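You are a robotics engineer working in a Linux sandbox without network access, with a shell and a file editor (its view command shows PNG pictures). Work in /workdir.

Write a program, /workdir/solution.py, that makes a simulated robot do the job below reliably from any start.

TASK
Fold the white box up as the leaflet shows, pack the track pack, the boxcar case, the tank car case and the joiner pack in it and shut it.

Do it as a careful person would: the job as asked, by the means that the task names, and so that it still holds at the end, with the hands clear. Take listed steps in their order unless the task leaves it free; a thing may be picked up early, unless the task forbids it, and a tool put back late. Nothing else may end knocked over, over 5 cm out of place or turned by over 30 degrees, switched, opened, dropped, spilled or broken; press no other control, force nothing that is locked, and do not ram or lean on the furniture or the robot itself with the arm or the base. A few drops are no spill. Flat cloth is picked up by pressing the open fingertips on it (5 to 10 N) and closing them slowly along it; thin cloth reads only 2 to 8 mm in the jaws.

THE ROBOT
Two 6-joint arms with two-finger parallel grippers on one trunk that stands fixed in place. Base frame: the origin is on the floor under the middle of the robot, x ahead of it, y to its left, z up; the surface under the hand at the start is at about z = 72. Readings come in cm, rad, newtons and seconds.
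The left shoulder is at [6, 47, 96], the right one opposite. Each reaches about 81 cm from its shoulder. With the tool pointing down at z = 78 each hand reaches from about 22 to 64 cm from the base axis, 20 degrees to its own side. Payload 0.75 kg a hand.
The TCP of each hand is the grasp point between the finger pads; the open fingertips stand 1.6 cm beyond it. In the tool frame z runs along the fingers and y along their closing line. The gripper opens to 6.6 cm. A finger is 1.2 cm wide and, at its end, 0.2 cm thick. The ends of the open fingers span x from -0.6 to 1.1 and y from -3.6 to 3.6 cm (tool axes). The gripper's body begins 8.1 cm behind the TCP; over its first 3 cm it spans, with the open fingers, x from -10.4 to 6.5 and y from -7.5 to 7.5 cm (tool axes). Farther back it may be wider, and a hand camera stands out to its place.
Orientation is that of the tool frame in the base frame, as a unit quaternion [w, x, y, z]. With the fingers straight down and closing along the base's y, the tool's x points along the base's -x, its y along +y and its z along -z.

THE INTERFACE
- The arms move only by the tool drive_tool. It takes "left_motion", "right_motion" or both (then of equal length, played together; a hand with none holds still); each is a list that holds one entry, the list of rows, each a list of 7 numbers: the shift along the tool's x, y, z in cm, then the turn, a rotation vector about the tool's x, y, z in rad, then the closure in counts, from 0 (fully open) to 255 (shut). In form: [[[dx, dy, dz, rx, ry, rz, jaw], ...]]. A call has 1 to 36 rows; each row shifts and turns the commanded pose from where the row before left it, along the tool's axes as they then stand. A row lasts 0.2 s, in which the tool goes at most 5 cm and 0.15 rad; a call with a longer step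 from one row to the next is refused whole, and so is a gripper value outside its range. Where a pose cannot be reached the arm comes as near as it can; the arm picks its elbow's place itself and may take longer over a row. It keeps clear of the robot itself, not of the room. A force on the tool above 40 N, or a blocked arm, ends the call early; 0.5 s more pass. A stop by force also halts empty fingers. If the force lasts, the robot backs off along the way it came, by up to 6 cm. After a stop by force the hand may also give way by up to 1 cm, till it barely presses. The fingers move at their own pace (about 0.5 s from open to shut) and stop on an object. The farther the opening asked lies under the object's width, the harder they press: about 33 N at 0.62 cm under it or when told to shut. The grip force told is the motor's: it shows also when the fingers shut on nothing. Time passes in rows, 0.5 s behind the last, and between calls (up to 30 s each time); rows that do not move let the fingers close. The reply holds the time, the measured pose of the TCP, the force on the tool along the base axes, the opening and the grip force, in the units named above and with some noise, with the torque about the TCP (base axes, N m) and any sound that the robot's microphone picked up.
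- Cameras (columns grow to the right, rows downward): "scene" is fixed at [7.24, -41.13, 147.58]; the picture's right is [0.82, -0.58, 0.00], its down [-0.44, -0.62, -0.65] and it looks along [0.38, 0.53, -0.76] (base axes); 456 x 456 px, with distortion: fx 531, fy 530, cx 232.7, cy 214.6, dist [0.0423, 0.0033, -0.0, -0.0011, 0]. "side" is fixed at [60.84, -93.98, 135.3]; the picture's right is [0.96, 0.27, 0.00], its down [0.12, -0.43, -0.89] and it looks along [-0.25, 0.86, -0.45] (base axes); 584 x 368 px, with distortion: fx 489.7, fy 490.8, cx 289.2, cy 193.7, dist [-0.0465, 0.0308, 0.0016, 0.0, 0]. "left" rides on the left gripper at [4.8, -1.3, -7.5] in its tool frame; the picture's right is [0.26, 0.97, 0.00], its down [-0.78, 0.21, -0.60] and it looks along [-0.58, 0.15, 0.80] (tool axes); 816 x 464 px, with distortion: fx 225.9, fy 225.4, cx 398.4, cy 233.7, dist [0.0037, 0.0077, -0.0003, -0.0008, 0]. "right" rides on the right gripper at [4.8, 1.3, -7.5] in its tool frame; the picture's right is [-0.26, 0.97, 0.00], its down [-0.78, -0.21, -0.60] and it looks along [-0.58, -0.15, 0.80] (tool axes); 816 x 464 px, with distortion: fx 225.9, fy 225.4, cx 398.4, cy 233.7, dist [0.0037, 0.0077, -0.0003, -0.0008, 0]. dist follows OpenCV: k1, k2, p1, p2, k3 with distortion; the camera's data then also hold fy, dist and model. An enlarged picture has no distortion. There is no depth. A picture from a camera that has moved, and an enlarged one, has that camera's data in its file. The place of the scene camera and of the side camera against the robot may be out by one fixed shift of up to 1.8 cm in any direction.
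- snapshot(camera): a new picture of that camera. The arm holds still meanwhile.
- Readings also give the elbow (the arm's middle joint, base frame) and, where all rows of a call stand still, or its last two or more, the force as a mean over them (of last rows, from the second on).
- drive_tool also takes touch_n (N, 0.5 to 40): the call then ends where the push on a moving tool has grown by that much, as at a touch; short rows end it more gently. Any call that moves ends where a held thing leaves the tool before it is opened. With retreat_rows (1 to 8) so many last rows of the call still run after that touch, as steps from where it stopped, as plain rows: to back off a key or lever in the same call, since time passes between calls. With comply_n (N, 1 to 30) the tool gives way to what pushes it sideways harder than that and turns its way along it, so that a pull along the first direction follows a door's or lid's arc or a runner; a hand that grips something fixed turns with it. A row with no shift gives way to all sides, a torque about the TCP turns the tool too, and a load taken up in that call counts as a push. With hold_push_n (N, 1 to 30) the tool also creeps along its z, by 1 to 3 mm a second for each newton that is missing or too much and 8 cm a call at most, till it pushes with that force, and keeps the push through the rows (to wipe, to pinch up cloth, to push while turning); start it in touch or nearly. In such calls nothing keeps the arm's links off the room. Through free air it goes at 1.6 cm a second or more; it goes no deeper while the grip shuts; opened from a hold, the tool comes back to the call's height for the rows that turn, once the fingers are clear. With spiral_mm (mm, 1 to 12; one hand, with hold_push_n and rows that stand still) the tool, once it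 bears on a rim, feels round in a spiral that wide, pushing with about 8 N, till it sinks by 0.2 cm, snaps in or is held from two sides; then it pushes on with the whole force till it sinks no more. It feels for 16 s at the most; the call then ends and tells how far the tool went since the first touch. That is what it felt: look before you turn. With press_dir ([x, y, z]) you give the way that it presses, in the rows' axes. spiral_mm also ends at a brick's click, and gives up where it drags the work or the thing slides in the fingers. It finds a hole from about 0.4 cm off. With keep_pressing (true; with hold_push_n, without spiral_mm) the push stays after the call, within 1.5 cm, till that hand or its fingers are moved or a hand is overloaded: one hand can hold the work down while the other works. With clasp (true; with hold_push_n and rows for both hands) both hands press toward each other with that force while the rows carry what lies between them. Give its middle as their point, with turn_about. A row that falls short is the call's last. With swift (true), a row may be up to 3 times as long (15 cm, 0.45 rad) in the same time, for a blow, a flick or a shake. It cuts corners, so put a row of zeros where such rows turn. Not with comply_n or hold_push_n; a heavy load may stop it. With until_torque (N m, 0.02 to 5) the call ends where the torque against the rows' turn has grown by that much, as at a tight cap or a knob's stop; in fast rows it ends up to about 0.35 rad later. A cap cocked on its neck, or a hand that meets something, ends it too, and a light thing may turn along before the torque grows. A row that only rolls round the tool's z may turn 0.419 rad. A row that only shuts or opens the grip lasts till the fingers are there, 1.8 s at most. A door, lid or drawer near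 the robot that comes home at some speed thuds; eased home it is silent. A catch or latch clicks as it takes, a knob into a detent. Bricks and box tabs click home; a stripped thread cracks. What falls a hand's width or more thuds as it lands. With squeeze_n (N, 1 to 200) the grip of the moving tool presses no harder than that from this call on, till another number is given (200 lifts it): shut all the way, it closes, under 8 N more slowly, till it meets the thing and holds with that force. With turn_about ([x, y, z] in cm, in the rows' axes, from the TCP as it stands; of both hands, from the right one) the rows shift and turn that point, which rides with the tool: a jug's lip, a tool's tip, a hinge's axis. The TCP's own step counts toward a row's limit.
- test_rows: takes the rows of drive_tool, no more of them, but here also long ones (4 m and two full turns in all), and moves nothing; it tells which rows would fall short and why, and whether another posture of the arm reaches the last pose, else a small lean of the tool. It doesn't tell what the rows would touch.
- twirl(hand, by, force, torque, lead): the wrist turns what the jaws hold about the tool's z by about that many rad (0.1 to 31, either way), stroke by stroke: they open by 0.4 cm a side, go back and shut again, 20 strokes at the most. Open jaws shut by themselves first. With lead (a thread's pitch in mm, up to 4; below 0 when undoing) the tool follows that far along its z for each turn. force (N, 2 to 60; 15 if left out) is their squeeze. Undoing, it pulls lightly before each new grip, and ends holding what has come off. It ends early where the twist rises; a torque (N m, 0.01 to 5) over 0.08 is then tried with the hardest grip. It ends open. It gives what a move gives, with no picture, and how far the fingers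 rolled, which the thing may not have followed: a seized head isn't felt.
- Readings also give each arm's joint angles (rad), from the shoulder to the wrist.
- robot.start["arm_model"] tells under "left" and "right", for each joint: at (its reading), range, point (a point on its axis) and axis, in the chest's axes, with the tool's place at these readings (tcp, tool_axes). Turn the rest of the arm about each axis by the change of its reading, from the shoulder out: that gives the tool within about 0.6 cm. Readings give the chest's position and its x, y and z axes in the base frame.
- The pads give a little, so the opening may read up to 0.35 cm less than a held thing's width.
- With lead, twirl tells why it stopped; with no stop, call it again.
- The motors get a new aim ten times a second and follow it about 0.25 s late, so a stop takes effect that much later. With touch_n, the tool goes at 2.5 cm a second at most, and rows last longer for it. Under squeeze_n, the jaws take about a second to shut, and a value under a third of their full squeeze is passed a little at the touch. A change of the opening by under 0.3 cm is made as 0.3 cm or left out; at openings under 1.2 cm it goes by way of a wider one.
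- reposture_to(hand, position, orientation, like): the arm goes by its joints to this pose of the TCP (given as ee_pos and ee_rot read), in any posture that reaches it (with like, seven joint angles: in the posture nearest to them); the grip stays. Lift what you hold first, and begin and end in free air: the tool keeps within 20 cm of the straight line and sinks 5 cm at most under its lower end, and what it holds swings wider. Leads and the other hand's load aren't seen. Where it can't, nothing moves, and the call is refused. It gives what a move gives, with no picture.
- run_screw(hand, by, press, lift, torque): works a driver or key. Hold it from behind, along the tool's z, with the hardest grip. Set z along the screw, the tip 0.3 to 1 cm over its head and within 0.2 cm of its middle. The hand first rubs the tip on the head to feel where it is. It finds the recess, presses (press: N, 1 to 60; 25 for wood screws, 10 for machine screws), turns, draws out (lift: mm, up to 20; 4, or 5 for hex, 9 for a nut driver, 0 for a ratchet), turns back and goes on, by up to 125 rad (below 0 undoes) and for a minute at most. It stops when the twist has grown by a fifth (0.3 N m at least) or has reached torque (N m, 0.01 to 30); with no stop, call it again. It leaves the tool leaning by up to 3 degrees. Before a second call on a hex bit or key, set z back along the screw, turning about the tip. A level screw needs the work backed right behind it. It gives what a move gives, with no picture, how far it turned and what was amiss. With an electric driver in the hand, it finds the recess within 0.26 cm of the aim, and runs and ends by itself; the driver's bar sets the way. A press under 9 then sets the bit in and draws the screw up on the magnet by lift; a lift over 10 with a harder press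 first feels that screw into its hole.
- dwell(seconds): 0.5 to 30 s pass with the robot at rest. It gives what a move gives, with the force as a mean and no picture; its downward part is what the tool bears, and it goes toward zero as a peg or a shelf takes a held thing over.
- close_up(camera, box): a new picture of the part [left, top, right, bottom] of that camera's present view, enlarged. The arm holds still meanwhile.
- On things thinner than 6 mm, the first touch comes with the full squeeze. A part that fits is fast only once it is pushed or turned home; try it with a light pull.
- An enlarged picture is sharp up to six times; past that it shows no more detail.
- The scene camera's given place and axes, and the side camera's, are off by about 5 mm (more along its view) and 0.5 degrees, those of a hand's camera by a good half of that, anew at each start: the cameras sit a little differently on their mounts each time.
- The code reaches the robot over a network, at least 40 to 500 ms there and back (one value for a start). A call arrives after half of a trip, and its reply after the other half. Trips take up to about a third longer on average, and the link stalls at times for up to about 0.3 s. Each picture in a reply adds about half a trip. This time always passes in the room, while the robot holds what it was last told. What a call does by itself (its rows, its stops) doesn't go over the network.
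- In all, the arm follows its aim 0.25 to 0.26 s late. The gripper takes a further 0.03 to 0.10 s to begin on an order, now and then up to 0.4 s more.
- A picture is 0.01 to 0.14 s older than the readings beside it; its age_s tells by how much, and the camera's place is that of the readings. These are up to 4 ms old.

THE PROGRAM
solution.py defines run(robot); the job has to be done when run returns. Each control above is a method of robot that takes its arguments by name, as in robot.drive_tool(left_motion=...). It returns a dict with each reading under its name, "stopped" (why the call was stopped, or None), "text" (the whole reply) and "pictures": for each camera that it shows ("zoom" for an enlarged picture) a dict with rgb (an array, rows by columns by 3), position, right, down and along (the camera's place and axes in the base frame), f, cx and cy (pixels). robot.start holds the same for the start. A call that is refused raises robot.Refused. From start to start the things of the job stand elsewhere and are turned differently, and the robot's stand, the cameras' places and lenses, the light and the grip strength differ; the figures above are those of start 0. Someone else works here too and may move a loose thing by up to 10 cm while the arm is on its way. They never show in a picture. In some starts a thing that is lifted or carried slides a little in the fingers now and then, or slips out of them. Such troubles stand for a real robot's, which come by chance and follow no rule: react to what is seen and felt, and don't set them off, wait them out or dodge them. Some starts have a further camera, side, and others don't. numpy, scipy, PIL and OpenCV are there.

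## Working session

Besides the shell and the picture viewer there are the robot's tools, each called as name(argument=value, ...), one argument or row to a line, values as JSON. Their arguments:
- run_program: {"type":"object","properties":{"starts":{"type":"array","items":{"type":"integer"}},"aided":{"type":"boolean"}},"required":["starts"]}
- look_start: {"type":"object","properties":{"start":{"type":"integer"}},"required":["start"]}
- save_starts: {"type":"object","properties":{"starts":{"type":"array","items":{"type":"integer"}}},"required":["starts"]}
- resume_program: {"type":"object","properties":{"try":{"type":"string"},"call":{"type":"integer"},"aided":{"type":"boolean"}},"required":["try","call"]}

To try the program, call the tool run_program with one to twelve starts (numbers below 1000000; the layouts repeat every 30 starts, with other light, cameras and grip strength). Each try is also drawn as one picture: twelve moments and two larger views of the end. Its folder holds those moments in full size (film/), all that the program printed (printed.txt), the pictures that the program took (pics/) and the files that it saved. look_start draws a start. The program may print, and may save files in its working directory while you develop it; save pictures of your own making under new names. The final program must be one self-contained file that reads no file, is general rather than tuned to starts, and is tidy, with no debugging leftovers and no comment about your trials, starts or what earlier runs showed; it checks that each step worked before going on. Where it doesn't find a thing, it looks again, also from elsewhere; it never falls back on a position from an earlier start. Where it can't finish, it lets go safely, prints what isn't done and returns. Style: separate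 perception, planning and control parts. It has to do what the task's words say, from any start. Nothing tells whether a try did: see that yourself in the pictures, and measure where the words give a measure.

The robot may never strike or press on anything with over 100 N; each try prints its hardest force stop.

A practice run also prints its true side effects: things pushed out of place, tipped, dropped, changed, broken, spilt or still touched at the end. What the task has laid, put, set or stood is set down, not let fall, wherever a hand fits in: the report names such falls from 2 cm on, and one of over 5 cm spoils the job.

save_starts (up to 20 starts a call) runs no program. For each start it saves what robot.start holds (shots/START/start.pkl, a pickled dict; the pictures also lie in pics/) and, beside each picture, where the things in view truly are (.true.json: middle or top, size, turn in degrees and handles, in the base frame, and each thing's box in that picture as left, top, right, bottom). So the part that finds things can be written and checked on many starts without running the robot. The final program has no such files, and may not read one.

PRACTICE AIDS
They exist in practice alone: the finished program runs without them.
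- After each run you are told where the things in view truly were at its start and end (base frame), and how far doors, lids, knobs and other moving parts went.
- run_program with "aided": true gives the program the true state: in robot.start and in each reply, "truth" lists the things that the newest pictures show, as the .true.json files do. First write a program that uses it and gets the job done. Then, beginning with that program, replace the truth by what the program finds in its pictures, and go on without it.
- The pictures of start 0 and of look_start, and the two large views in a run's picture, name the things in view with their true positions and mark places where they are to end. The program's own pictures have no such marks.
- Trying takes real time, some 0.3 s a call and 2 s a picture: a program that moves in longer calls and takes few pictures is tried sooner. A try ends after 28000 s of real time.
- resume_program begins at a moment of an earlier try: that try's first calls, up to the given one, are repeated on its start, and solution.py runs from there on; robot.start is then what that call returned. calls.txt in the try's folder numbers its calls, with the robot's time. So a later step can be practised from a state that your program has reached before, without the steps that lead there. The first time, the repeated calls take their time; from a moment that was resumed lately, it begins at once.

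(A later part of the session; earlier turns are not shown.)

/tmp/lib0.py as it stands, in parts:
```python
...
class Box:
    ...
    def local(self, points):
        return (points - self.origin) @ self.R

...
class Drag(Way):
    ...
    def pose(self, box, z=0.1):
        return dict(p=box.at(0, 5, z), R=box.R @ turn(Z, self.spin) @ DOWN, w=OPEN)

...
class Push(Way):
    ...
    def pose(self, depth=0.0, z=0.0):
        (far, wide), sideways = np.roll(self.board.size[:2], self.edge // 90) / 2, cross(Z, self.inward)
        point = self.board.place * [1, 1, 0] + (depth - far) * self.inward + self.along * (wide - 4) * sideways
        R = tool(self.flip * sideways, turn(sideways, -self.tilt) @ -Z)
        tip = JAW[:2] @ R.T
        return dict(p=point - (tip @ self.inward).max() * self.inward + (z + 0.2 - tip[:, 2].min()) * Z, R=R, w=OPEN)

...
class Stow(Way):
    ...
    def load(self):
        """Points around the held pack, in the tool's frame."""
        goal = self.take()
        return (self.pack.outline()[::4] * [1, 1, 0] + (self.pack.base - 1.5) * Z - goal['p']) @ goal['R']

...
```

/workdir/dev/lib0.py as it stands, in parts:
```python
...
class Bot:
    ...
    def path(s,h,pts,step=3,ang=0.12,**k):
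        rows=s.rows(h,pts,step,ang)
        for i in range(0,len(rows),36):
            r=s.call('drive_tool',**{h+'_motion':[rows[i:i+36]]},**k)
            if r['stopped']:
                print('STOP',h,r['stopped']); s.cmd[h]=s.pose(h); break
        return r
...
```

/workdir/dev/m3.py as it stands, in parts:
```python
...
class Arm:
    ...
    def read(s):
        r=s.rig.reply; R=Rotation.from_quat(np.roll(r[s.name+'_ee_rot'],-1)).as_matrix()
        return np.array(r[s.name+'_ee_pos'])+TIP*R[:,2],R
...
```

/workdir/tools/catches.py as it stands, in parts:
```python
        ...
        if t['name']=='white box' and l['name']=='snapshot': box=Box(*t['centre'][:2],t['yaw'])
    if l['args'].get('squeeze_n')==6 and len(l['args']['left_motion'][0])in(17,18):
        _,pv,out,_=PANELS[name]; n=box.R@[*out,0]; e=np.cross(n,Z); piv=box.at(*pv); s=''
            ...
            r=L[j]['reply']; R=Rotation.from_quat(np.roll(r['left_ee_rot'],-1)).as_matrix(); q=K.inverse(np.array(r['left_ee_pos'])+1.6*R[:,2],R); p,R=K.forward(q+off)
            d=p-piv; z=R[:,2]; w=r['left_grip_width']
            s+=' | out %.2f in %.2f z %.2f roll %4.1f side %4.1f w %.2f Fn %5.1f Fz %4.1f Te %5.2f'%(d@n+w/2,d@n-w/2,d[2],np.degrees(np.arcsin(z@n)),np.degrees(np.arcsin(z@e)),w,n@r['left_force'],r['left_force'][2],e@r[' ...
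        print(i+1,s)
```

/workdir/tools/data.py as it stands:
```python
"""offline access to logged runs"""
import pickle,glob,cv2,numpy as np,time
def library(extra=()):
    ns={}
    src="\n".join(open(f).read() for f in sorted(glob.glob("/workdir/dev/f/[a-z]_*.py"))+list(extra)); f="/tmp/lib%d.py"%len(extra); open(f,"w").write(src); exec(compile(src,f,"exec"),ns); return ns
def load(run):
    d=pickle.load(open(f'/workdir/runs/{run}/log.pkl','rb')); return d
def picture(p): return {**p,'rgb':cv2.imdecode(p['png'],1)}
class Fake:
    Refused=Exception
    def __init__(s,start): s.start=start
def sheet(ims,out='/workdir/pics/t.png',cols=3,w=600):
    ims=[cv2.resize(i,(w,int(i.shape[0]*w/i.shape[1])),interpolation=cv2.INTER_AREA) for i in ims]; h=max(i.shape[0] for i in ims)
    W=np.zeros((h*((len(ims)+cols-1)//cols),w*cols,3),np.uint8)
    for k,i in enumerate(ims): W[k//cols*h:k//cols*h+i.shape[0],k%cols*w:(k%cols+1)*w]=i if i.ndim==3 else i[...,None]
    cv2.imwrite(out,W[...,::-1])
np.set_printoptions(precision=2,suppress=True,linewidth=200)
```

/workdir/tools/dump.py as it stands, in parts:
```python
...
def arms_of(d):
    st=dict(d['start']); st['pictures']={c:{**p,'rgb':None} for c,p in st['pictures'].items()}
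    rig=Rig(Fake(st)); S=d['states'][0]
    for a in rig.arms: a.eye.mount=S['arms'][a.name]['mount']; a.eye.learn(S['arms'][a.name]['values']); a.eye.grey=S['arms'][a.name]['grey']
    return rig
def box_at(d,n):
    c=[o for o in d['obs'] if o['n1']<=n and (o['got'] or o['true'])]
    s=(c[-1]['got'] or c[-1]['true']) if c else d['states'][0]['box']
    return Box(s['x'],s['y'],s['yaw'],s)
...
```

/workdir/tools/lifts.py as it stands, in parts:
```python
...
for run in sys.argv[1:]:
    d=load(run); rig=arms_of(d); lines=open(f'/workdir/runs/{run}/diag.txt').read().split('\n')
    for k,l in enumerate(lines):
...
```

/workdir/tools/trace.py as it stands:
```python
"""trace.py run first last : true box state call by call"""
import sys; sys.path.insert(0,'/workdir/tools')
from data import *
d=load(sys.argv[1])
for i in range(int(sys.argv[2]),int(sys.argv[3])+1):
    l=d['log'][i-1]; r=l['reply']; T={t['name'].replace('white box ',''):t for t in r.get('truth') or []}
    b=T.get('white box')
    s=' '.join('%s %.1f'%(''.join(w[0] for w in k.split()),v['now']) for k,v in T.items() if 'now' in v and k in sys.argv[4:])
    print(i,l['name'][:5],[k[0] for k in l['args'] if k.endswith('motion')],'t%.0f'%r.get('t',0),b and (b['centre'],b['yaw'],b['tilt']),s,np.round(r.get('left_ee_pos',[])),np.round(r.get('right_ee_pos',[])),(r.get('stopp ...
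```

```bash
cd /workdir; OMP_NUM_THREADS=1 python3 tools/trace.py 068_start114 965 1017 "back wall" lid "lid flap" "left lid wing" "right lid wing" 2>&1 | cut -c1-170 | grep -v snaps;  OMP_NUM_THREADS=1 python3 tools/dump.py 068_start114 972 1008; cat tools/gape.py | head -40
```

```text
966 drive ['r'] t2463 ([41.8, -2.1, 72.1], -8.0, 0) llw 97.8 lf 49.3 l 8.9 rlw 90.2 [28. 47. 99.] [ 35.   1. 103.] 
968 drive ['r'] t2471 ([41.8, -2.1, 72.1], -8.0, 0)  [28. 47. 99.] [ 39. -14.  81.] 
970 drive ['r'] t2473 ([41.8, -2.1, 72.1], -8.0, 0)  [28. 47. 99.] [ 39. -12.  79.] 
971 drive ['r'] t2474 ([41.8, -2.1, 72.1], -8.0, 0)  [28. 47. 99.] [ 39. -12.  78.] 
972 drive ['r'] t2474 ([41.8, -2.1, 72.1], -8.0, 0)  [28. 47. 99.] [ 39. -13.  77.] 
973 drive ['r'] t2476 ([41.8, -2.1, 72.1], -8.0, 0)  [28. 47. 99.] [ 39. -11.  76.] 
974 drive ['r'] t2477 ([41.8, -2.1, 72.1], -8.0, 0)  [28. 47. 99.] [ 39. -11.  76.] 
975 drive ['r'] t2478 ([41.9, -2.1, 72.1], -8.0, 0)  [28. 47. 99.] [ 39. -11.  76.] 
976 drive ['l'] t2484 ([41.9, -2.0, 72.1], -8.0, 0) lf 49.3 l 8.9 rlw 90.2 [47. 30. 80.] [ 39. -11.  76.] 
977 drive ['l'] t2492 ([41.9, -2.0, 72.1], -8.0, 0) lf 49.3 l 14.8 llw 97.8 rlw 90.2 [43.  7. 93.] [ 40. -11.  77.] 
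978 drive ['l'] t2495 ([41.9, -2.0, 72.1], -8.0, 0) lf 49.3 l 42.9 llw 97.8 rlw 90.2 [42. -3. 89.] [ 40. -11.  77.] 
979 drive ['l'] t2497 ([41.9, -2.0, 72.1], -8.0, 0) lf 49.3 l 65.9 rlw 90.2 llw 97.8 [42. -6. 84.] [ 40. -11.  77.] 
980 drive ['l'] t2500 ([41.9, -2.0, 72.1], -8.0, 0) l 61.6 rlw 90.2 llw 97.8 lf 49.1 bw 84.5 [43.  2. 83.] [ 40. -11.  77.] 
981 drive ['l'] t2503 ([41.9, -2.0, 72.1], -8.0, 0) l 55.9 bw 88.8 lf 49.0 [43.  5. 82.] [ 40. -11.  77.] 
982 drive ['l'] t2505 ([41.9, -2.0, 72.1], -8.0, 0) l 54.4 bw 89.3 lf 49.0 [43.  5. 81.] [ 40. -11.  77.] 
983 drive ['l'] t2507 ([41.9, -2.0, 72.1], -8.0, 0) l 49.0 bw 90.5 rlw 90.2 [43.  5. 81.] [ 40. -11.  77.] 
984 drive ['l'] t2508 ([41.9, -2.0, 72.1], -8.0, 0) lf 49.4 l 70.3 bw 90.6 [43.  5. 81.] [ 40. -11.  77.] 
985 drive ['l'] t2508 ([41.9, -2.1, 72.1], -9.0, 0) lf 49.7 l 70.1 bw 90.7 [43.  5. 81.] [ 40. -11.  77.] 
986 drive ['r'] t2513 ([42.1, -2.2, 72.1], -9.0, 0) bw 90.8 l 86.5 lf 42.0 rlw 90.2 llw 97.7 [44.  4. 81.] [42. -9. 86.] 
987 drive ['r'] t2514 ([42.1, -2.2, 72.1], -9.0, 0) bw 90.7 l 86.5 lf 42.0 rlw 90.2 llw 97.7 [44.  4. 81.] [42. -9. 86.] 
988 drive ['r'] t2514 ([42.1, -2.3, 72.1], -9.0, 0) bw 90.7 l 86.5 lf 42.0 rlw 90.2 llw 97.7 [44.  4. 81.] [41. -9. 86.] 
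989 drive ['r'] t2516 ([42.1, -2.3, 72.1], -9.0, 0) bw 90.7 l 86.5 lf 42.0 [44.  4. 81.] [41. -8. 84.] 
990 drive ['r'] t2518 ([42.1, -2.3, 72.1], -9.0, 0) bw 90.7 l 86.5 lf 42.0 [44.  4. 81.] [41. -8. 83.] 
991 drive ['r'] t2518 ([42.1, -2.3, 72.1], -9.0, 0) bw 90.7 l 86.5 lf 42.0 [44.  4. 81.] [41. -8. 83.] 
992 drive ['r'] t2519 ([42.1, -2.3, 72.1], -9.0, 0) bw 90.7 l 86.5 lf 42.0 [44.  4. 81.] [41. -9. 83.] 
993 drive ['r'] t2521 ([42.1, -2.4, 72.1], -9.0, 0) bw 90.7 l 86.5 lf 42.0 [44.  4. 81.] [41. -8. 83.] 
994 drive ['r'] t2522 ([42.2, -2.4, 72.1], -9.0, 0) bw 90.7 l 86.5 lf 42.0 [44.  4. 81.] [41. -8. 83.] 
995 drive ['r'] t2522 ([42.2, -2.4, 72.1], -9.0, 0) bw 90.7 l 86.5 lf 42.0 [44.  4. 81.] [41. -8. 83.] 
996 drive ['r'] t2524 ([42.2, -2.4, 72.1], -9.0, 0) bw 90.7 l 86.5 lf 42.0 [44.  4. 81.] [40. -8. 82.] 
997 drive ['r'] t2525 ([42.2, -2.4, 72.1], -9.0, 0) bw 90.7 l 86.5 lf 42.0 [44.  4. 81.] [40. -8. 82.] 
998 drive ['r'] t2527 ([42.2, -2.4, 72.1], -9.0, 0) lf 42.0 bw 90.7 l 86.5 [44.  4. 81.] [40. -8. 81.] 
999 drive ['r'] t2528 ([42.2, -2.4, 72.1], -9.0, 0) lf 42.0 bw 90.7 l 86.5 [44.  4. 81.] [40. -8. 81.] 
1000 drive ['r'] t2529 ([42.2, -2.4, 72.1], -9.0, 0) lf 42.0 bw 90.7 l 86.5 [44.  4. 81.] [40. -8. 80.] 
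1001 drive ['r'] t2531 ([42.2, -2.4, 72.1], -9.0, 0) lf 25.8 bw 90.6 l 87.7 [44.  4. 81.] [40. -8. 80.] 
1002 drive ['r'] t2532 ([42.2, -2.4, 72.1], -9.0, 0) lf 15.4 bw 90.7 l 88.1 [44.  4. 81.] [40. -8. 80.] 
1003 drive ['r'] t2533 ([42.2, -2.4, 72.1], -9.0, 0) lf 5.9 bw 90.6 l 88.5 [44.  4. 81.] [40. -8. 80.] 
1004 drive ['r'] t2535 ([42.2, -2.5, 72.1], -9.0, 0) lf 19.0 bw 90.6 l 88.0 [44.  4. 81.] [ 41. -11.  80.] 
1005 drive ['r'] t2538 ([42.2, -2.5, 72.1], -9.0, 0) lf 37.3 bw 90.6 l 87.2 [44.  4. 81.] [ 41. -10.  78.] 
1006 dwell [] t2548 ([42.2, -2.5, 72.1], -9.0, 0) lf 37.2 bw 90.8 l 87.1 [44.  4. 81.] [ 41. -10.  78.] 
1007 drive ['l'] t2551 ([42.2, -2.4, 72.1], -9.0, 0) lf 36.8 bw 90.8 l 87.1 [43.  8. 80.] [ 41. -10.  78.] 
1008 drive ['r'] t2553 ([42.2, -2.4, 72.1], -9.0, 0) lf 32.0 bw 87.3 l 83.6 [43.  9. 81.] [ 41. -11.  80.] 
1009 drive ['r'] t2560 ([42.2, -2.4, 72.1], -9.0, 0) bw 83.9 l 60.0 llw 97.7 rlw 90.2 lf 33.8 [43.  9. 81.] [ 29. -37.  99.] 
1010 drive ['l'] t2568 ([42.2, -2.4, 72.1], -9.0, 0) l 60.0 llw 97.7 bw 83.9 lf 33.8 rlw 90.2 [41.  9. 90.] [ 29. -37.  99.] 
1012 drive ['l'] t2572 ([42.2, -2.4, 72.1], -9.0, 0) lf 33.8 llw 97.7 l 60.0 rlw 90.2 bw 83.9 [35.  3. 97.] [ 29. -37.  99.] 
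1014 drive ['l'] t2580 ([42.2, -2.4, 72.1], -9.0, 0) lf 33.8 llw 97.7 l 60.0 rlw 90.2 [29. -9. 98.] [ 29. -37.  99.] 
1016 drive ['l'] t2584 ([42.2, -2.4, 72.1], -9.0, 0) rlw 90.2 l 60.0 bw 83.9 lf 33.8 llw 97.7 [53.  9. 91.] [ 29. -37.  99.] 
068_start114 box [42.45 -2.08 -8.4 ]
972 r r1 [  0.04 -10.56   4.33] lean 0 50 F [ 6.  3. -5.] w 0.0 0.0   
973 r r3 [ 0.07 -8.78  3.57] lean 0 50 F [-5. -5.  4.] w 0.0 0.0   
974 r r1 [ 0.04 -8.7   3.5 ] lean 0 50 F [-6. -6.  4.] w 0.0 0.2   
975 r r1 [-0.01 -8.63  3.54] lean -0 50 F [ 1.  1. -5.] w 0.0 0.0   
976 l r29 [ 0.41 31.86  7.33] lean 1 -63 F [-7. -1.  5.] w 0.0 25.7   
977 l r34 [-0.11  8.68 20.16] lean 1 -51 F [-11.   5.  -0.] w 0.0 25.6   
978 l r13 [ 0.03 -1.34 16.23] lean 1 -38 F [-11.  10.   0.] w 0.0 25.5   
979 l r8 [ 0.14 -4.49 11.23] lean 1 -30 F [-12.  11.   1.] w 0.0 25.3   
980 l r12 [0.14 3.74 9.17] lean 1 -9 F [ 11. -11.  -2.] w 0.0 25.5   
981 l r10 [0.25 6.99 8.7 ] lean 1 -9 F [ 13. -10.  -3.] w 6.61 0.0   
982 l r9 [0.27 6.63 7.54] lean 1 -31 F [ 9. -7. -4.] w 6.61 0.1   
983 l r4 [0.48 6.14 7.8 ] lean 1 -42 F [1. 0. 6.] w 6.18 0.1   
984 l r1 [0.54 6.07 7.58] lean 1 -42 F [-12.   7.  21.] w 6.06 0.1   
985 l r1 [0.64 6.02 7.57] lean 1 -42 F [-14.  12.  30.] w 6.0 0.0   
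986 r r17 [ 0.49 -6.05 12.74] lean 1 2 F [-3. -5.  2.] w 5.39 0.1   
987 r r1 [ 0.26 -6.09 12.52] lean 1 1 F [ -7. -11.  -1.] w 5.39 0.0   
988 r r1 [ 0.03 -6.1  12.53] lean 0 1 F [-6. -9.  0.] w 5.39 0.1   
989 r r5 [ 0.1  -5.82 10.73] lean 0 1 F [2. 2. 3.] w 5.39 0.0   
990 r r4 [ 0.08 -5.71  9.84] lean 0 12 F [ 7. 12. -3.] w 4.76 0.1   
991 r r1 [ 0.02 -5.75  9.93] lean 0 12 F [ 8. 11. -4.] w 4.76 0.0   
992 r r1 [-0.01 -5.78 10.21] lean 0 12 F [ 7. 10. -4.] w 4.76 0.0   
993 r r4 [-0.   -5.38  9.97] lean -0 20 F [ 7. 10. -3.] w 4.26 0.1   
994 r r1 [-0.11 -5.39  9.91] lean 0 20 F [2. 1. 1.] w 4.26 0.0   
995 r r1 [-0.15 -5.29  9.93] lean -0 20 F [1. 3. 1.] w 4.26 0.0   
996 r r4 [-0.16 -4.87  9.46] lean -0 30 F [ 6.  8. -2.] w 3.48 0.1   
997 r r1 [-0.04 -4.93  9.5 ] lean -0 30 F [ 7.  7. -4.] w 3.48 0.0   
998 r r8 [-0.01 -5.16  8.47] lean -0 37 F [1. 2. 3.] w 3.48 0.2   
999 r r1 [ 0.13 -5.35  8.03] lean 0 37 F [1. 1. 3.] w 3.48 0.1   
1000 r r1 [-0.04 -5.53  7.87] lean -0 36 F [ 3.  4. -5.] w 3.48 0.1   
1001 r r6 [-0.11 -5.44  7.17] lean -0 39 F [0. 2. 6.] w 3.45 0.0   
1002 r r1 [-0.13 -5.43  7.11] lean -0 39 F [-0.  1.  5.] w 3.68 0.1   
1003 r r1 [-0.12 -5.43  7.02] lean -0 39 F [-1.  2.  7.] w 3.65 0.0   
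1004 r r9 [ 0.47 -7.83  6.85] lean 1 14 F [-6. -9.  2.] w 6.5 0.0   
1005 r r9 [ 0.56 -7.57  5.11] lean 1 15 F [ 2.  0. 14.] w 6.5 0.1   
1006 l r0 [1.03 5.63 7.42] lean 2 -42 F [-1.  3. 24.] w 5.97 0.1   
1006 r r0 [ 0.58 -7.58  5.09] lean 1 15 F [ 0. -1. 13.] w 6.5 0.0   
1007 l r8 [-0.64  9.92  7.27] lean -1 -39 F [10. -6. -6.] w 6.21 0.0   
1008 r r9 [ 0.29 -7.85  7.35] lean 1 14 F [ 0.  0. -4.] w 6.5 0.1   
import sys,glob,re,os; sys.path.insert(0,'/workdir/tools')
from data import *
for run in sorted(glob.glob('/workdir/runs/06[346]_start*')):
    if not os.path.exists(run+'/log.pkl'): continue
    d=load(os.path.basename(run)); T={}; out=[]; on=False; seq=[]
    for i,l in enumerate(d['log'],1):
        r=l['reply']; T.update({t['name'].replace('white box ',''):t for t in r.get('truth') or []})
        if l['tag'] and 'shut' in l['tag']:
            seq.append((i,l['name'],[k[0] for k in l['args'] if k.endswith('motion')],T['back wall']['now'],T['lid']['now'],T['lid flap']['now'],T['white box']['centre'][:2],T['white box']['yaw']))
    if not seq: continue
    dw=[k for k,s in enumerate(seq) if s[1]=='dwell']
    if not dw: print(run[-12:],'no dwell'); continue
    k=dw[0]; j=k-1
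    while seq[j][2]!=['l']: j-=1
    s=seq[j+1]; part=seq[j+1:k]
    g=lambda s:180-s[3]-s[4]
    clear=min(16.4*np.sin(np.radians(g(x)))-4.5*np.sin(np.radians(x[5]-g(x))) for x in part[:int(np.argmax([x[5] for x in part]))+1])
    top=max(part,key=lambda x:x[5])
    print(run[-11:],s[6],s[7],'gape0 %.1f'%g(s),'min clear %.2f'%clear,'tuck max %.0f at gape %.0f'%(top[5],g(top)),'moved',np.round(np.subtract(seq[k][6],s[6]),1),'end',seq[min(k+4,len(seq)-1)][3:6])
```

```bash
cd /workdir; cat > tools/hinge.py <<'EOF'
import sys,glob,re,os; sys.path.insert(0,'/workdir/tools')
from dump import *
for run in sys.argv[1:]:
    if not os.path.exists('/workdir/runs/'+run+'/log.pkl'): continue
    txt=open('/workdir/runs/'+run+'/diag.txt').read()
    ms=re.findall(r'#(\d+) t\d+ tuck',txt)
    if not ms: continue
    d=load(run); rig=arms_of(d)
    for n in list(map(int,ms))[:int(os.environ.get('N',1))]:
        box=box_at(d,n); T={}; out=[]
        for i,l in enumerate(d['log'][:n+1],1):
            r=l['reply']; T.update({t['name'].replace('white box ',''):t for t in r.get('truth') or []})
            if i>=n-5 and 't' in r:
                rig.reply=r; p,R=rig.left.pose(); F=np.array(r['left_force'])@box.R; q=box.local(p)
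                out.append('%s%d v%.1f z%.1f w%.1f F%d,%d b%.0f l%.0f'%('R' if 'right_motion' in l['args'] else '',len(l['args'].get('left_motion',[[]])[0]),q[1],q[2],r['left_grip_width'],F[1],F[2],T['back wall']['now'],T['lid']['now']))
        print(run[-12:],'w',T['right lid wing']['now'],T['left lid wing']['now'],'|',' | '.join(out[1:]))
EOF
OMP_NUM_THREADS=1 python3 tools/hinge.py $(cd runs; ls -d 06[5-8]_start*)
```

```text
066_start65 w 96.9 94.8 | 10 v6.7 z7.4 w6.6 F-6,-3 b89 l66 | 9 v6.5 z6.2 w6.6 F-2,4 b90 l64 | 3 v6.1 z6.0 w6.1 F-2,2 b90 l63 | 1 v6.3 z5.6 w6.1 F0,2 b90 l68 | 1 v6.4 z5.4 w6.1 F4,3 b90 l68 | R0 v6.3 z5.4 w6.1 F4,2 b90 l68
066_start68 w 96.8 98.9 | 10 v6.6 z7.6 w6.6 F-6,-3 b89 l65 | 9 v6.2 z6.7 w6.6 F-1,3 b90 l61 | 3 v6.0 z6.6 w6.1 F0,3 b90 l60 | 1 v6.1 z5.8 w6.1 F0,3 b90 l66 | 1 v6.3 z5.3 w6.1 F0,4 b90 l71 | R0 v6.4 z5.1 w6.1 F0,4 b90 l72
066_start72 w 98.1 96.6 | 10 v7.0 z7.1 w6.5 F-6,-2 b88 l70 | 9 v6.7 z5.9 w6.5 F-2,2 b89 l68 | 3 v6.3 z5.7 w6.1 F-1,3 b90 l66 | 1 v6.2 z5.5 w6.1 F2,3 b90 l69 | 1 v6.3 z5.4 w6.1 F0,0 b90 l70 | R0 v6.3 z5.4 w6.1 F0,1 b90 l70
066_start76 w 97.8 100.2 | 10 v6.9 z6.6 w6.6 F-6,-3 b88 l74 | 9 v6.6 z5.4 w6.6 F-1,4 b89 l71 | 3 v6.3 z5.3 w6.1 F0,3 b90 l70 | 1 v6.3 z5.3 w6.1 F0,-4 b90 l69 | 1 v6.2 z5.4 w6.1 F0,-4 b90 l68 | R0 v6.2 z5.5 w6.1 F0,-4 b90 l67
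066_start77 w 96.8 95.9 | 10 v6.6 z7.0 w6.5 F-7,-3 b89 l69 | 9 v6.5 z5.8 w6.5 F-1,3 b90 l67 | 3 v6.1 z5.7 w6.1 F0,4 b90 l65 | 1 v6.1 z5.6 w6.2 F4,2 b90 l66 | 1 v6.2 z5.4 w6.2 F2,3 b90 l69 | R0 v6.2 z5.3 w6.1 F3,3 b90 l70
066_start82 w 97.2 99.4 | 10 v6.8 z7.1 w6.5 F-6,-2 b89 l69 | 9 v6.5 z5.9 w6.5 F0,4 b90 l66 | 3 v6.3 z5.8 w6.1 F0,2 b90 l65 | 1 v6.3 z5.4 w6.1 F0,3 b90 l69 | 1 v6.2 z5.4 w6.1 F-1,-5 b90 l70 | R0 v6.2 z5.4 w6.1 F-1,-4 b90 l70
066_start88 w 97.6 97.7 | 10 v6.6 z7.4 w6.6 F-8,-3 b88 l69 | 9 v6.3 z6.6 w6.6 F-1,3 b90 l64 | 3 v6.4 z6.3 w6.1 F0,3 b90 l61 | 1 v6.4 z5.8 w6.1 F1,2 b90 l66 | 1 v6.4 z5.4 w6.1 F3,6 b90 l70 | R0 v5.9 z5.1 w6.1 F0,2 b90 l73
068_start101 w 96.6 97.3 | 10 v7.2 z7.5 w6.6 F-6,-2 b87 l64 | 9 v6.8 z6.3 w6.6 F0,4 b88 l62 | 4 v6.3 z5.9 w6.3 F-2,2 b89 l61 | 1 v6.3 z5.8 w6.3 F0,4 b90 l61 | 1 v6.4 z5.7 w6.3 F3,2 b90 l62 | R0 v6.3 z5.8 w6.3 F3,2 b89 l62
068_start104 w 95.6 97.2 | 10 v9.8 z7.4 w6.5 F-3,-3 b88 l70 | 9 v9.5 z6.3 w6.5 F-1,3 b88 l67 | 4 v9.3 z5.8 w6.3 F0,4 b90 l63 | 1 v9.2 z5.7 w6.3 F3,5 b90 l64 | 1 v9.2 z5.7 w6.3 F4,2 b90 l64 | R0 v8.9 z5.7 w6.2 F3,2 b90 l64
068_start111 w 97.5 96.8 | 10 v6.9 z7.8 w6.6 F-6,-2 b89 l63 | 9 v6.5 z6.7 w6.6 F-1,3 b90 l60 | 4 v6.4 z6.3 w6.2 F0,2 b90 l57 | 1 v6.4 z6.0 w6.2 F0,2 b90 l60 | 1 v6.4 z5.7 w6.2 F0,3 b90 l62 | R0 v6.3 z5.6 w6.2 F0,3 b90 l63
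068_start112 w 98.0 96.0 | 10 v6.9 z7.9 w6.5 F-4,-3 b89 l60 | 9 v6.6 z6.8 w6.5 F0,3 b89 l58 | 4 v6.2 z6.4 w6.2 F0,4 b90 l56 | 1 v6.3 z5.8 w6.2 F0,2 b90 l60 | 1 v6.3 z5.7 w6.2 F0,2 b90 l62 | R0 v6.3 z5.7 w6.2 F0,1 b90 l63
068_start113 w 98.3 97.7 | 10 v7.0 z8.0 w6.5 F-6,-2 b89 l60 | 9 v6.8 z7.1 w6.5 F0,2 b89 l56 | 4 v6.4 z6.7 w6.3 F0,3 b90 l53 | 1 v6.4 z5.9 w6.3 F0,3 b90 l60 | 1 v6.4 z5.6 w6.3 F0,3 b90 l63 | R0 v6.4 z5.5 w6.3 F0,3 b90 l64
068_start114 w 90.2 97.7 | 10 v7.0 z8.7 w6.6 F-9,-3 b89 l56 | 9 v6.6 z7.5 w6.6 F-6,-4 b89 l54 | 4 v6.1 z7.8 w6.2 F0,5 b90 l49 | 1 v6.1 z7.6 w6.1 F7,21 b91 l70 | 1 v6.0 z7.6 w6.0 F12,30 b91 l70 | R0 v5.9 z7.4 w6.0 F8,26 b91 l86
068_start116 w 98.2 94.6 | 12 v3.7 z8.5 w0.0 F-8,-2 b85 l65 | 10 v6.9 z8.1 w6.5 F-8,-3 b89 l59 | 9 v6.5 z7.0 w6.5 F-4,-2 b89 l57 | 4 v6.1 z7.3 w6.2 F1,9 b90 l49 | 1 v6.4 z5.7 w6.3 F0,3 b90 l63 | R0 v6.4 z5.5 w6.3 F0,3 b90 l63
068_start91 w 92.7 97.2 | 10 v6.9 z7.9 w6.6 F-7,-2 b89 l61 | 9 v6.6 z6.9 w6.6 F-1,2 b90 l58 | 4 v6.5 z6.5 w6.3 F0,4 b90 l55 | 1 v6.5 z5.9 w6.3 F2,4 b90 l60 | 1 v6.4 z5.7 w6.3 F6,3 b90 l62 | R0 v6.1 z5.7 w6.3 F3,3 b90 l62
068_start93 w 98.6 96.9 | 10 v6.8 z7.8 w6.6 F-5,-3 b89 l62 | 9 v6.5 z6.7 w6.6 F-2,3 b89 l60 | 4 v6.1 z6.2 w6.3 F0,4 b90 l59 | 1 v6.3 z5.8 w6.3 F-1,3 b90 l62 | 1 v6.3 z5.7 w6.3 F0,3 b90 l63 | R0 v6.4 z5.7 w6.3 F-1,3 b90 l63
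```

```bash
cd /workdir; grep -n "PANELS" -A32 dev/f/a_geometry.py | sed -n 1,75p; cut -c1-200 runs/068_start101/diag.txt | sed -n '/pack the box/,$p' | head -90
```

```text
163:PANELS = {
164-    'floor': (None, (0, 0), (1, 0), both([(9.1, -8.45), (9.1, 8.45)])),
165-    'right side': ('floor', (9.1, 0), (1, 0), SIDE),
166-    'left side': ('floor', (-9.1, 0), (-1, 0), mirror(SIDE)),
167-    'right front ear': ('right side', (11.8, -8.22), (0, -1), FRONT_EAR),
168-    'left front ear': ('left side', (-11.8, -8.22), (0, -1), mirror(FRONT_EAR)),
169-    'right back ear': ('right side', (11.8, 8.22), (0, 1), BACK_EAR),
170-    'left back ear': ('left side', (-11.8, 8.22), (0, 1), mirror(BACK_EAR)),
171-    'front wall': ('floor', (0, -8.45), (0, -1), both([(9.22, -8.45), (9.22, -13.65)])),
172-    'wall top': ('front wall', (0, -13.65), (0, -1), both([(8.93, -13.65), (8.93, -14.13)])),
173-    'inner wall': ('wall top', (0, -14.13), (0, -1),
174-                   both([(8.9, -14.13), (8.6, -19.28), (6.8, -19.28), (6.6, -19.47), (3.5, -19.47), (3.3, -19.28)])),
175-    'back wall': ('floor', (0, 8.45), (0, 1), both([(9.22, 8.45), (9.22, 13.69)])),
176-    'lid': ('back wall', (0, 13.69), (0, 1), both([(8.8, 13.69), (8.8, 30.0)])),
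177-    'right lid wing': ('lid', (8.8, 23), (1, 0), WING),
178-    'left lid wing': ('lid', (-8.8, 23), (-1, 0), mirror(WING)),
179-    'lid flap': ('lid', (0, 30.0), (0, 1), both([(8.55, 30.0), (7.3, 34.6)])),
180-}
181-HALF_CARD, FLOOR = 0.08, 0.16
182-
183-
184-class Box:
185-    """The box's place (x, y, yaw) and the angle of each crease, all reached by name."""
186-
187-    def __init__(self, x=0.0, y=0.0, yaw=0.0, state=None):
188:        self.state = {**dict.fromkeys(PANELS, 0.0), **(state or {}), 'x': x, 'y': y, 'yaw': yaw}
189-        self.R, self.origin, self.frames = turn(Z, yaw), np.array([x, y, 0.0]), {}
190-
191-    def __getitem__(self, name):
192-        return self.state[name]
193-
194-    @property
195-    def place(self):
196-        return np.array([self['x'], self['y'], self['yaw']])
197-
198-    def but(self, changes):
199-        state = {**self.state, **changes}
200-        return Box(state['x'], state['y'], state['yaw'], state)
201-
202-    def moved(self, place):
203-        return Box(*place, self.state)
204-
205-    def at(self, u, v, z=0.0):
206-        return self.origin + self.R @ [u, v, z]
207-
208-    def local(self, points):
209-        return (points - self.origin) @ self.R
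210-
211-    def frame(self, name):
212-        """Rotation and shift that take the flat blank's coordinates of a panel to where it is now."""
213-        if name not in self.frames:
214:            parent, pivot, out, _ = PANELS[name]
215-            if parent is None:
216-                self.frames[name] = self.R, self.at(0, 0, HALF_CARD)
217-            else:
218-                (R, t), crease = self.frame(parent), np.array([*pivot, 0.0])
219-                fold = turn([out[1], -out[0], 0], self[name])
220-                self.frames[name] = R @ fold, t + R @ (crease - fold @ crease)
221-        return self.frames[name]
222-
223-    def on(self, name, u, v, off=0.0):
224-        """A point of a panel, `off` from its middle plane toward the inside of the box."""
225-        R, t = self.frame(name)
226-        return t + R @ [u, v, off]
227-
228-    def corners(self):
229:        return np.array([self.on(name, *point) for name, panel in PANELS.items() for point in panel[3]])
230-
231-
#773 t2204 == pack the box 
#778 t2227 spot track  2 1.00 0.6  [ 38.6  -7.4 -61.8] err [-0.1 -0.2 -0.4] z [72.6, 74.4] tilt 0
#778 t2227 spot boxca  2 1.00 0.6  [ 51.1  -1.1 -59.8] err [-0.1 -0.3 -0.3] z [72.6, 74.7] tilt 0
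#778 t2227 spot tank   2 1.00 0.6  [ 44.8  -4.3 -67.8] err [-0.3 -0.2 -0.3] z [72.6, 74.7] tilt 0
#778 t2227 spot joine  2 1.00 0.6  [ 32.4 -10.3 -70.5] err [-0.1 -0.1  0. ] z [72.6, 74.6] tilt 0
#778 t2227 carry track pack right 30 0 1.8 1.8 [-5.  0.]
#780 t2234 spot track  1 1.00 0.6  [ 38.6  -7.3 -61.8] err [-0.1 -0.1 -0.4] z [72.6, 74.4] tilt 0
#784 t2239 spot track  1 0.97 0.6  [ 38.6  -7.4 -61.8] err [-0.1 -0.1 -0.4] z [72.6, 74.4] tilt 0
#805 t2281 obs 36 r 2 cpu0  x 34.9(+0.0) y 11.8(-0.3) yaw 9.5(-0.5) {'l': (7, 13), 'bw': (38, 32)} 
#805 t2281 spot track  3 0.93 0.16  [-4.6  0.3] err [-0.1  0.  -0. ] z [72.2, 74.0] tilt 0
#809 t2291 spot boxca  2 0.95 0.6  [ 51.1  -1.2 -59. ] err [-0.1 -0.4  0.5] z [72.6, 74.7] tilt 0
#809 t2291 spot tank   2 0.95 0.6  [ 44.8  -4.2 -68. ] err [-0.2 -0.1 -0.5] z [72.6, 74.7] tilt 0
#809 t2291 spot joine  2 1.00 0.6  [ 32.4 -10.3 -70.4] err [-0.1 -0.1  0.1] z [72.6, 74.6] tilt 0
#809 t2291 carry boxcar case left -30 0 1.2 0.7 [ 0.03 -2.3 ]
#814 t2315 spot boxca  1 0.89 0.6  [ 50.9  -0.7 -61.2] err [-0.3  0.1 -1.8] z [72.6, 74.7] tilt 0
#817 t2319 spot boxca  1 1.00 0.6  [ 50.7  -0.5 -60.7] err [-0.4  0.3 -1.2] z [72.6, 74.7] tilt 0
#838 t2363 obs 37 l 2 cpu1  x 34.9(+0.0) y 11.8(-0.2) yaw 9.5(-0.3) {'l': (7, 13), 'bw': (38, 32)} 
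#838 t2363 spot track  3 0.95 0.16  [-4.7  0.3] err [-0.   0.   0.6] z [72.2, 74.0] tilt 0
#838 t2363 spot boxca  3 0.97 0.16  [ 0.1 -3.4] err [-0.1 -0.   0.1] z [72.2, 74.3] tilt 0
#844 t2385 spot tank   2 1.00 0.6  [ 44.8  -4.3 -67.5] err [-0.3 -0.2 -0. ] z [72.6, 74.7] tilt 0
#844 t2385 spot joine  2 1.00 0.6  [ 32.3 -10.4 -70.6] err [-0.2 -0.1 -0.1] z [72.6, 74.6] tilt 0
#844 t2385 carry tank car case left -30 0 1.4 1.4 [ 5.11 -2.38]
#848 t2404 spot tank   1 0.89 0.6  [ 44.7  -3.9 -69. ] err [-0.3  0.2 -1.5] z [72.6, 74.7] tilt 0
#852 t2409 spot tank   1 0.99 0.6  [ 44.6  -3.8 -67.8] err [-0.4  0.3 -0.3] z [72.6, 74.7] tilt 0
#874 t2457 obs 38 l 2 cpu1  x 35.8(+0.0) y 12.0(-0.2) yaw 8.5(-0.3) {'l': (7, 12), 'bw': (36, 31)} 
#874 t2457 spot track  3 0.93 0.16  [-4.9  0.4] err [-0.1 -0.  -0.4] z [72.2, 74.0] tilt 0
#874 t2457 spot boxca  3 0.99 0.16  [-1.  -3.6] err [-0.   0.1 -1.4] z [72.2, 74.3] tilt 0
#874 t2457 spot tank   3 1.00 0.16  [ 4.2 -2.6] err [-0.1  0.1  0.8] z [72.2, 74.3] tilt 0
#879 t2473 spot joine  2 1.00 0.6  [ 32.2 -10.4 -70.4] err [-0.2 -0.1  0.1] z [72.6, 74.6] tilt 0
#879 t2473 RELAY joiner pack right -15 0 2.3 [  32.5   -10.5  -160.41] 0.6
#881 t2483 spot joine  1 1.00 0.6  [ 32.3 -10.2 -70.4] err [-0.2  0.1  0. ] z [72.6, 74.6] tilt 0
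#885 t2488 spot joine  1 1.00 0.6  [ 32.3 -10.2 -70.7] err [-0.2  0.1 -0.2] z [72.6, 74.6] tilt 0
#899 t2518 spot track  3 0.93 0.16  [-4.9  0.4] err [-0.1 -0.  -0.4] z [72.2, 74.0] tilt 0
#899 t2518 spot boxca  3 0.99 0.16  [-1.  -3.6] err [-0.   0.1 -1.4] z [72.2, 74.3] tilt 0
#899 t2518 spot tank   3 1.00 0.16  [ 4.2 -2.6] err [-0.1  0.1  0.8] z [72.2, 74.3] tilt 0
#903 t2526 spot joine  2 1.00 0.6  [ 32.3 -10.6  19.4] err [-0.2 -0.2 -0.1] z [72.6, 74.6] tilt 0
#903 t2526 carry joiner pack left 30 0 1.6 1.6 [2.4 4.5]
#907 t2549 spot joine  1 1.00 0.6  [ 32.1 -10.2  19.4] err [-0.4  0.3 -0.2] z [72.6, 74.6] tilt 0
#911 t2554 spot joine  1 0.99 0.6  [ 32.  -10.1  18.1] err [-0.5  0.4 -1.5] z [72.6, 74.6] tilt 0
#931 t2591 obs 39 l 2 cpu1  x 35.8(+0.0) y 12.0(-0.3) yaw 8.5(-0.4) {'l': (7, 11), 'bw': (36, 32)} 
#931 t2591 spot track  3 0.97 0.16  [-4.9  0.3] err [-0.  -0.1 -0.5] z [72.2, 74.0] tilt 0
#931 t2591 spot boxca  3 0.97 0.16  [-1.  -3.6] err [-0.  -0.1 -1.5] z [72.2, 74.3] tilt 0
#931 t2591 spot tank   3 0.99 0.16  [ 4.2 -2.7] err [-0.  -0.1 -1.5] z [72.2, 74.3] tilt 0
#931 t2591 spot joine  3 1.00 0.16  [2.4 5. ] err [-0.  -0.2  0.2] z [72.2, 74.2] tilt 0
#931 t2591 == shut the lid 
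#935 likeness 0.33
#939 t2622 obs 40 r 2 cpu1  x 35.8(+0.0) y 12.0(-0.2) yaw 8.5(-0.6) {'l': (7, 11)} 
#940 t2628 app looked again
#956 t2668 tuck tilt 12 1.2
#986 t2737 obs 41 l 2 cpu2  x 35.8(-0.0) y 12.0(-0.1) yaw 7.5(-0.1) bw 87.4(-0.7) l 87.3(+1.7) {'lf': (91, 51)} 
#986 t2737 TROUBLE Trouble('the lid does not stay shut') ['shut:2454']
#986 t2737 afresh
#991 t2752 obs 42 l 2 cpu0  x 35.8(-0.1) y 12.0(-0.1) yaw 7.5(+0.1) {'lf': (91, 51)} 
#991 t2752 == shut the lid 1
#1009 t2806 tuck tilt 12 1.1
#1036 t2873 obs 43 l 2 cpu2  x 36.0(-0.1) y 11.9(-0.0) yaw 8.5(-0.8) bw 87.4(-0.5) l 87.3(+1.4) {'lf': (91, 51)} 
#1036 t2873 TROUBLE Trouble('the lid does not stay shut') ['shut:2454']
#1036 t2873 afresh
#1045 t2897 obs 44 l 4 cpu1  x 36.0(-0.1) y 11.9(-0.0) yaw 8.5(-0.7) {'lf': (91, 51)} 
#1045 t2897 == shut the lid 2
#1062 t2950 tuck tilt 12 1.2
#1090 t3018 obs 45 l 2 cpu3  x 35.9(-0.1) y 11.6(-0.1) yaw 9.5(-0.3) bw 87.4(-0.6) l 87.3(+1.5) {'lf': (91, 51)} 
#1090 t3018 TROUBLE Trouble('the lid does not stay shut') ['shut:2454']
#1090 t3018 afresh
#1095 t3033 obs 46 l 2 cpu1  x 35.9(-0.1) y 11.6(-0.0) yaw 9.5(-0.3) {'lf': (91, 51)} 
#1095 t3033 == shut the lid 3
#1113 t3089 tuck tilt 12 1.4
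#1143 t3159 obs 47 l 2 cpu2  x 35.9(-0.1) y 11.4(-0.1) yaw 10.5(+0.1) bw 87.4(-0.6) l 87.3(+1.6) {'lf': (91, 51)} 
#1143 t3159 TROUBLE Trouble('the lid does not stay shut') ['shut:2454']
#1143 t3159 afresh
#1148 t3173 obs 48 l 2 cpu0  x 35.9(-0.1) y 11.4(-0.1) yaw 10.5(+0.2) {'lf': (91, 51)} 
#1148 t3173 == shut the lid 4
#1167 t3228 tuck tilt 12 1.6
#1196 t3296 obs 49 l 2 cpu2  x 35.8(+0.1) y 11.0(-0.2) yaw 12.5(-0.2) bw 87.4(-2.1) l 87.3(+3.3) {'lf': (91, 51)} 
#1196 t3296 TROUBLE Trouble('the lid does not stay shut') ['shut:2454']
#1196 t3296 afresh
#1200 t3304 obs 50 l 2 cpu0  x 35.8(+0.2) y 11.0(-0.1) yaw 12.5(+0.1) {'l': (87, 92), 'lf': (91, 51)} 
#1200 t3304 == shut the lid 5
#1201 t3311 END []
```

```bash
cd /workdir; N=9 OMP_NUM_THREADS=1 python3 tools/hinge.py 068_start114; OMP_NUM_THREADS=1 python3 tools/trace.py 068_start114 1040 1076 "back wall" lid "lid flap"  2>&1 | cut -c1-170 | grep -v snaps; grep -n "FLAPS" -B1 -A6 dev/f/b_perception.py | head -80
```

```text
068_start114 w 90.2 97.7 | 10 v7.0 z8.7 w6.6 F-9,-3 b89 l56 | 9 v6.6 z7.5 w6.6 F-6,-4 b89 l54 | 4 v6.1 z7.8 w6.2 F0,5 b90 l49 | 1 v6.1 z7.6 w6.1 F7,21 b91 l70 | 1 v6.0 z7.6 w6.0 F12,30 b91 l70 | R0 v5.9 z7.4 w6.0 F8,26 b91 l86
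068_start114 w 90.2 97.5 | 10 v6.9 z8.6 w6.5 F-10,-3 b84 l63 | 9 v6.5 z7.4 w6.5 F-6,-4 b84 l62 | 4 v6.0 z7.8 w6.3 F0,5 b88 l66 | 1 v6.0 z7.7 w6.1 F3,17 b87 l77 | 1 v6.0 z7.6 w6.0 F7,28 b88 l76 | R0 v5.8 z7.5 w6.0 F4,25 b89 l90
068_start114 w 90.2 97.5 | 10 v7.0 z8.5 w6.5 F-11,-2 b84 l63 | 9 v6.7 z7.5 w6.5 F-7,-4 b84 l62 | 4 v6.0 z7.8 w6.2 F-1,5 b89 l66 | 1 v6.1 z7.6 w6.1 F4,17 b88 l77 | 1 v5.9 z7.6 w6.0 F6,28 b90 l73 | R0 v5.8 z7.5 w6.0 F4,25 b90 l88
068_start114 w 90.2 97.4 | 10 v7.1 z8.5 w6.6 F-10,-3 b84 l63 | 9 v6.6 z7.5 w6.6 F-6,-5 b84 l62 | 4 v6.1 z7.8 w6.2 F0,5 b89 l65 | 1 v6.0 z7.6 w6.1 F4,18 b90 l73 | 1 v6.0 z7.6 w6.0 F7,26 b90 l73 | R0 v6.0 z7.5 w6.0 F4,24 b90 l88
068_start114 w 90.1 97.3 | 10 v7.2 z8.5 w6.5 F-11,-2 b84 l63 | 9 v6.9 z7.3 w6.5 F-7,-4 b84 l62 | 4 v6.2 z7.7 w6.2 F-2,4 b90 l62 | 1 v6.1 z7.6 w6.1 F2,17 b90 l72 | 1 v6.2 z7.6 w6.0 F6,26 b90 l72 | R0 v6.1 z7.4 w6.0 F4,24 b90 l88
068_start114 w 90.1 97.3 | 10 v7.2 z8.5 w6.5 F-10,-3 b84 l62 | 9 v6.9 z7.3 w6.5 F-6,-4 b84 l62 | 4 v6.3 z7.8 w6.2 F-1,4 b87 l63 | 1 v6.2 z7.6 w6.1 F0,16 b88 l76 | 1 v6.2 z7.6 w6.0 F6,23 b88 l75 | R0 v6.1 z7.5 w6.0 F3,23 b88 l90
068_start114 w 90.1 97.2 | 10 v7.3 z8.3 w6.5 F-10,-2 b84 l63 | 9 v6.9 z7.2 w6.5 F-6,-3 b84 l62 | 4 v6.4 z7.6 w6.2 F0,5 b90 l62 | 1 v6.4 z7.5 w6.1 F2,16 b90 l68 | 1 v6.4 z7.4 w6.1 F3,23 b90 l72 | R0 v6.3 z7.4 w6.0 F2,23 b90 l74
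068_start114 w 90.1 97.1 | 10 v7.2 z8.3 w6.6 F-10,-3 b85 l64 | 9 v6.9 z7.2 w6.6 F-6,-4 b85 l64 | 4 v6.4 z7.5 w6.3 F0,6 b90 l63 | 1 v6.5 z7.5 w6.2 F3,16 b91 l66 | 1 v6.5 z7.5 w6.1 F6,26 b91 l73 | R0 v6.4 z7.5 w6.1 F4,25 b91 l73
068_start114 w 90.0 97.1 | 10 v7.3 z8.3 w6.6 F-11,-2 b85 l64 | 9 v6.9 z7.2 w6.6 F-7,-3 b85 l63 | 4 v6.6 z7.4 w6.2 F0,4 b90 l63 | 1 v6.7 z7.3 w6.1 F2,14 b90 l63 | 1 v6.7 z7.3 w6.0 F3,22 b90 l63 | R0 v6.6 z7.3 w6.0 F5,23 b90 l63
1040 drive ['r'] t2647 ([42.2, -2.3, 72.1], -9.0, 0) lf 33.8 l 59.6 [28. 47. 99.] [ 40. -11.  76.] 
1041 drive ['r'] t2648 ([42.2, -2.3, 72.1], -9.0, 0) lf 33.8 l 59.5 [28. 47. 99.] [ 40. -11.  76.] 
1042 drive ['l'] t2655 ([42.2, -2.3, 72.1], -9.0, 0) lf 33.8 l 59.4 [47. 30. 80.] [ 39. -11.  76.] 
1043 drive ['l'] t2662 ([42.2, -2.3, 72.1], -9.0, 0) lf 33.8 l 59.4 [43.  7. 93.] [ 39. -11.  76.] 
1044 drive ['l'] t2666 ([42.2, -2.3, 72.1], -9.0, 0) lf 33.8 l 59.4 [42. -3. 89.] [ 39. -11.  76.] 
1045 drive ['l'] t2668 ([42.2, -2.3, 72.1], -9.0, 0) lf 33.8 l 71.4 [42. -6. 84.] [ 39. -11.  76.] 
1046 drive ['l'] t2671 ([42.2, -2.3, 72.1], -9.0, 0) l 62.6 bw 84.4 lf 33.2 [43.  2. 83.] [ 39. -11.  76.] 
1047 drive ['l'] t2673 ([42.2, -2.4, 72.1], -9.0, 0) l 62.6 bw 84.5 lf 33.1 [44.  5. 82.] [ 39. -11.  76.] 
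1048 drive ['l'] t2676 ([42.2, -2.4, 72.1], -9.0, 0) l 62.0 bw 84.3 [44.  5. 81.] [ 39. -11.  76.] 
1049 drive ['l'] t2677 ([42.2, -2.4, 72.1], -9.0, 0) l 65.5 bw 87.5 lf 33.1 [44.  4. 81.] [ 39. -11.  76.] 
1050 drive ['l'] t2678 ([42.2, -2.4, 72.1], -9.0, 0) lf 33.6 l 76.8 bw 87.4 [44.  4. 81.] [ 39. -11.  76.] 
1051 drive ['l'] t2679 ([42.2, -2.4, 72.1], -9.0, 0) lf 34.0 l 76.4 bw 87.7 [44.  4. 81.] [ 39. -11.  76.] 
1052 drive ['r'] t2684 ([42.3, -2.4, 72.1], -9.0, 0) bw 88.7 l 89.8 lf 17.5 [44.  4. 81.] [42. -9. 86.] 
1053 drive ['r'] t2684 ([42.3, -2.4, 72.1], -9.0, 0) bw 88.8 l 89.7 lf 17.5 [44.  4. 81.] [42. -9. 86.] 
1054 drive ['r'] t2685 ([42.3, -2.4, 72.1], -9.0, 0) bw 88.9 l 89.6 lf 17.5 [44.  4. 81.] [42. -9. 86.] 
1055 drive ['r'] t2687 ([42.3, -2.4, 72.1], -9.0, 0) bw 89.0 l 89.5 lf 17.6 [44.  4. 81.] [42. -9. 84.] 
1056 drive ['r'] t2689 ([42.3, -2.4, 72.1], -9.0, 0) bw 89.2 l 89.3 lf 17.7 [44.  4. 81.] [41. -9. 83.] 
1057 drive ['r'] t2690 ([42.3, -2.5, 72.1], -9.0, 0) bw 89.3 l 89.2 lf 17.7 [44.  4. 81.] [41. -9. 83.] 
1058 drive ['r'] t2690 ([42.3, -2.5, 72.1], -9.0, 0) bw 89.4 l 89.2 lf 17.8 [44.  4. 81.] [41. -9. 83.] 
1059 drive ['r'] t2692 ([42.3, -2.5, 72.1], -9.0, 0) bw 89.5 l 89.0 lf 17.9 [44.  4. 81.] [41. -8. 83.] 
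1060 drive ['r'] t2693 ([42.3, -2.5, 72.1], -9.0, 0) bw 89.6 l 88.9 lf 17.9 [44.  4. 81.] [41. -8. 82.] 
1061 drive ['r'] t2694 ([42.3, -2.5, 72.1], -9.0, 0) bw 89.7 l 88.9 lf 17.9 [44.  4. 81.] [41. -8. 83.] 
1062 drive ['r'] t2696 ([42.3, -2.5, 72.1], -9.0, 0) bw 89.8 l 88.7 lf 18.0 [44.  4. 81.] [41. -8. 82.] 
1063 drive ['r'] t2696 ([42.3, -2.5, 72.1], -9.0, 0) bw 89.9 l 88.7 lf 18.0 [44.  4. 81.] [41. -8. 82.] 
1064 drive ['r'] t2697 ([42.3, -2.5, 72.1], -9.0, 0) bw 89.9 lf 18.1 l 88.6 [44.  4. 81.] [41. -8. 82.] 
1065 drive ['r'] t2700 ([42.3, -2.5, 72.1], -9.0, 0) lf 18.1 bw 90.1 l 88.5 [44.  4. 81.] [40. -8. 81.] 
1066 drive ['r'] t2700 ([42.3, -2.5, 72.1], -9.0, 0) lf 18.1 bw 90.2 l 88.4 [44.  4. 81.] [40. -8. 81.] 
1067 drive ['r'] t2701 ([42.3, -2.5, 72.1], -9.0, 0) lf 18.2 bw 90.2 l 88.4 [44.  4. 81.] [40. -8. 81.] 
1068 drive ['r'] t2704 ([42.3, -2.5, 72.1], -9.0, 0) lf 11.2 bw 90.5 l 88.4 [44.  4. 81.] [40. -8. 80.] 
1069 drive ['r'] t2705 ([42.3, -2.5, 72.1], -9.0, 0) lf 5.9 bw 90.5 l 88.6 [44.  4. 81.] [40. -8. 80.] 
1070 drive ['r'] t2706 ([42.3, -2.5, 72.1], -9.0, 0) lf 2.4 bw 90.5 l 88.8 [44.  4. 81.] [40. -8. 80.] 
1071 drive ['r'] t2708 ([42.3, -2.5, 72.1], -9.0, 0) lf 15.3 bw 90.5 l 88.2 [44.  4. 81.] [ 41. -11.  80.] 
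1072 drive ['r'] t2710 ([42.3, -2.5, 72.1], -9.0, 0) lf 35.3 bw 90.6 l 87.4 [44.  4. 81.] [ 41. -10.  78.] 
1073 dwell [] t2721 ([42.3, -2.5, 72.1], -9.0, 0) lf 34.9 bw 90.6 l 87.3 [44.  4. 81.] [ 41. -11.  78.] 
1074 drive ['l'] t2724 ([42.3, -2.4, 72.1], -9.0, 0) lf 34.7 bw 90.6 l 87.4 [43.  8. 80.] [ 41. -10.  78.] 
1075 drive ['r'] t2726 ([42.3, -2.4, 72.1], -9.0, 0) lf 32.5 bw 87.1 l 83.1 [43.  9. 80.] [ 41. -11.  80.] 
1076 drive ['r'] t2733 ([42.3, -2.4, 72.1], -9.0, 0) bw 84.2 l 61.5 lf 32.9 [43.  9. 81.] [ 29. -37.  99.] 
7-PLACE = ('x', 'y', 'yaw')
8:FLAPS = {name: (-45 if 'ear' in name else -3, 120)
9-         for name in PANELS if name not in ('floor', 'wall top', 'inner wall')}
10-
11-
12-class Eye:
13-    """A hand camera, and what it has taught about its arm.
14-
--
408-        box = scan(box, views, ranges)
409:    leeway = {**{name: 2 for name in FLAPS if abs(box[name]) > 5}, **dict.fromkeys(loose, 6)}
410-    box = refine(box, views, leeway, (4, 3))
411-    evidence = Evidence(box, views)
412:    for name in filter(evidence.denies, FLAPS):
413:        shape = scan(box, views, {name: FLAPS[name]})
414-        if Evidence(shape, views).confirms(name) and support(shape, views, 2) > support(box, views, 2) + 6:
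415-            box = shape
416-    return refine(box, views, leeway, (2,))
417-
418-
419-def likeness(box, view):
```

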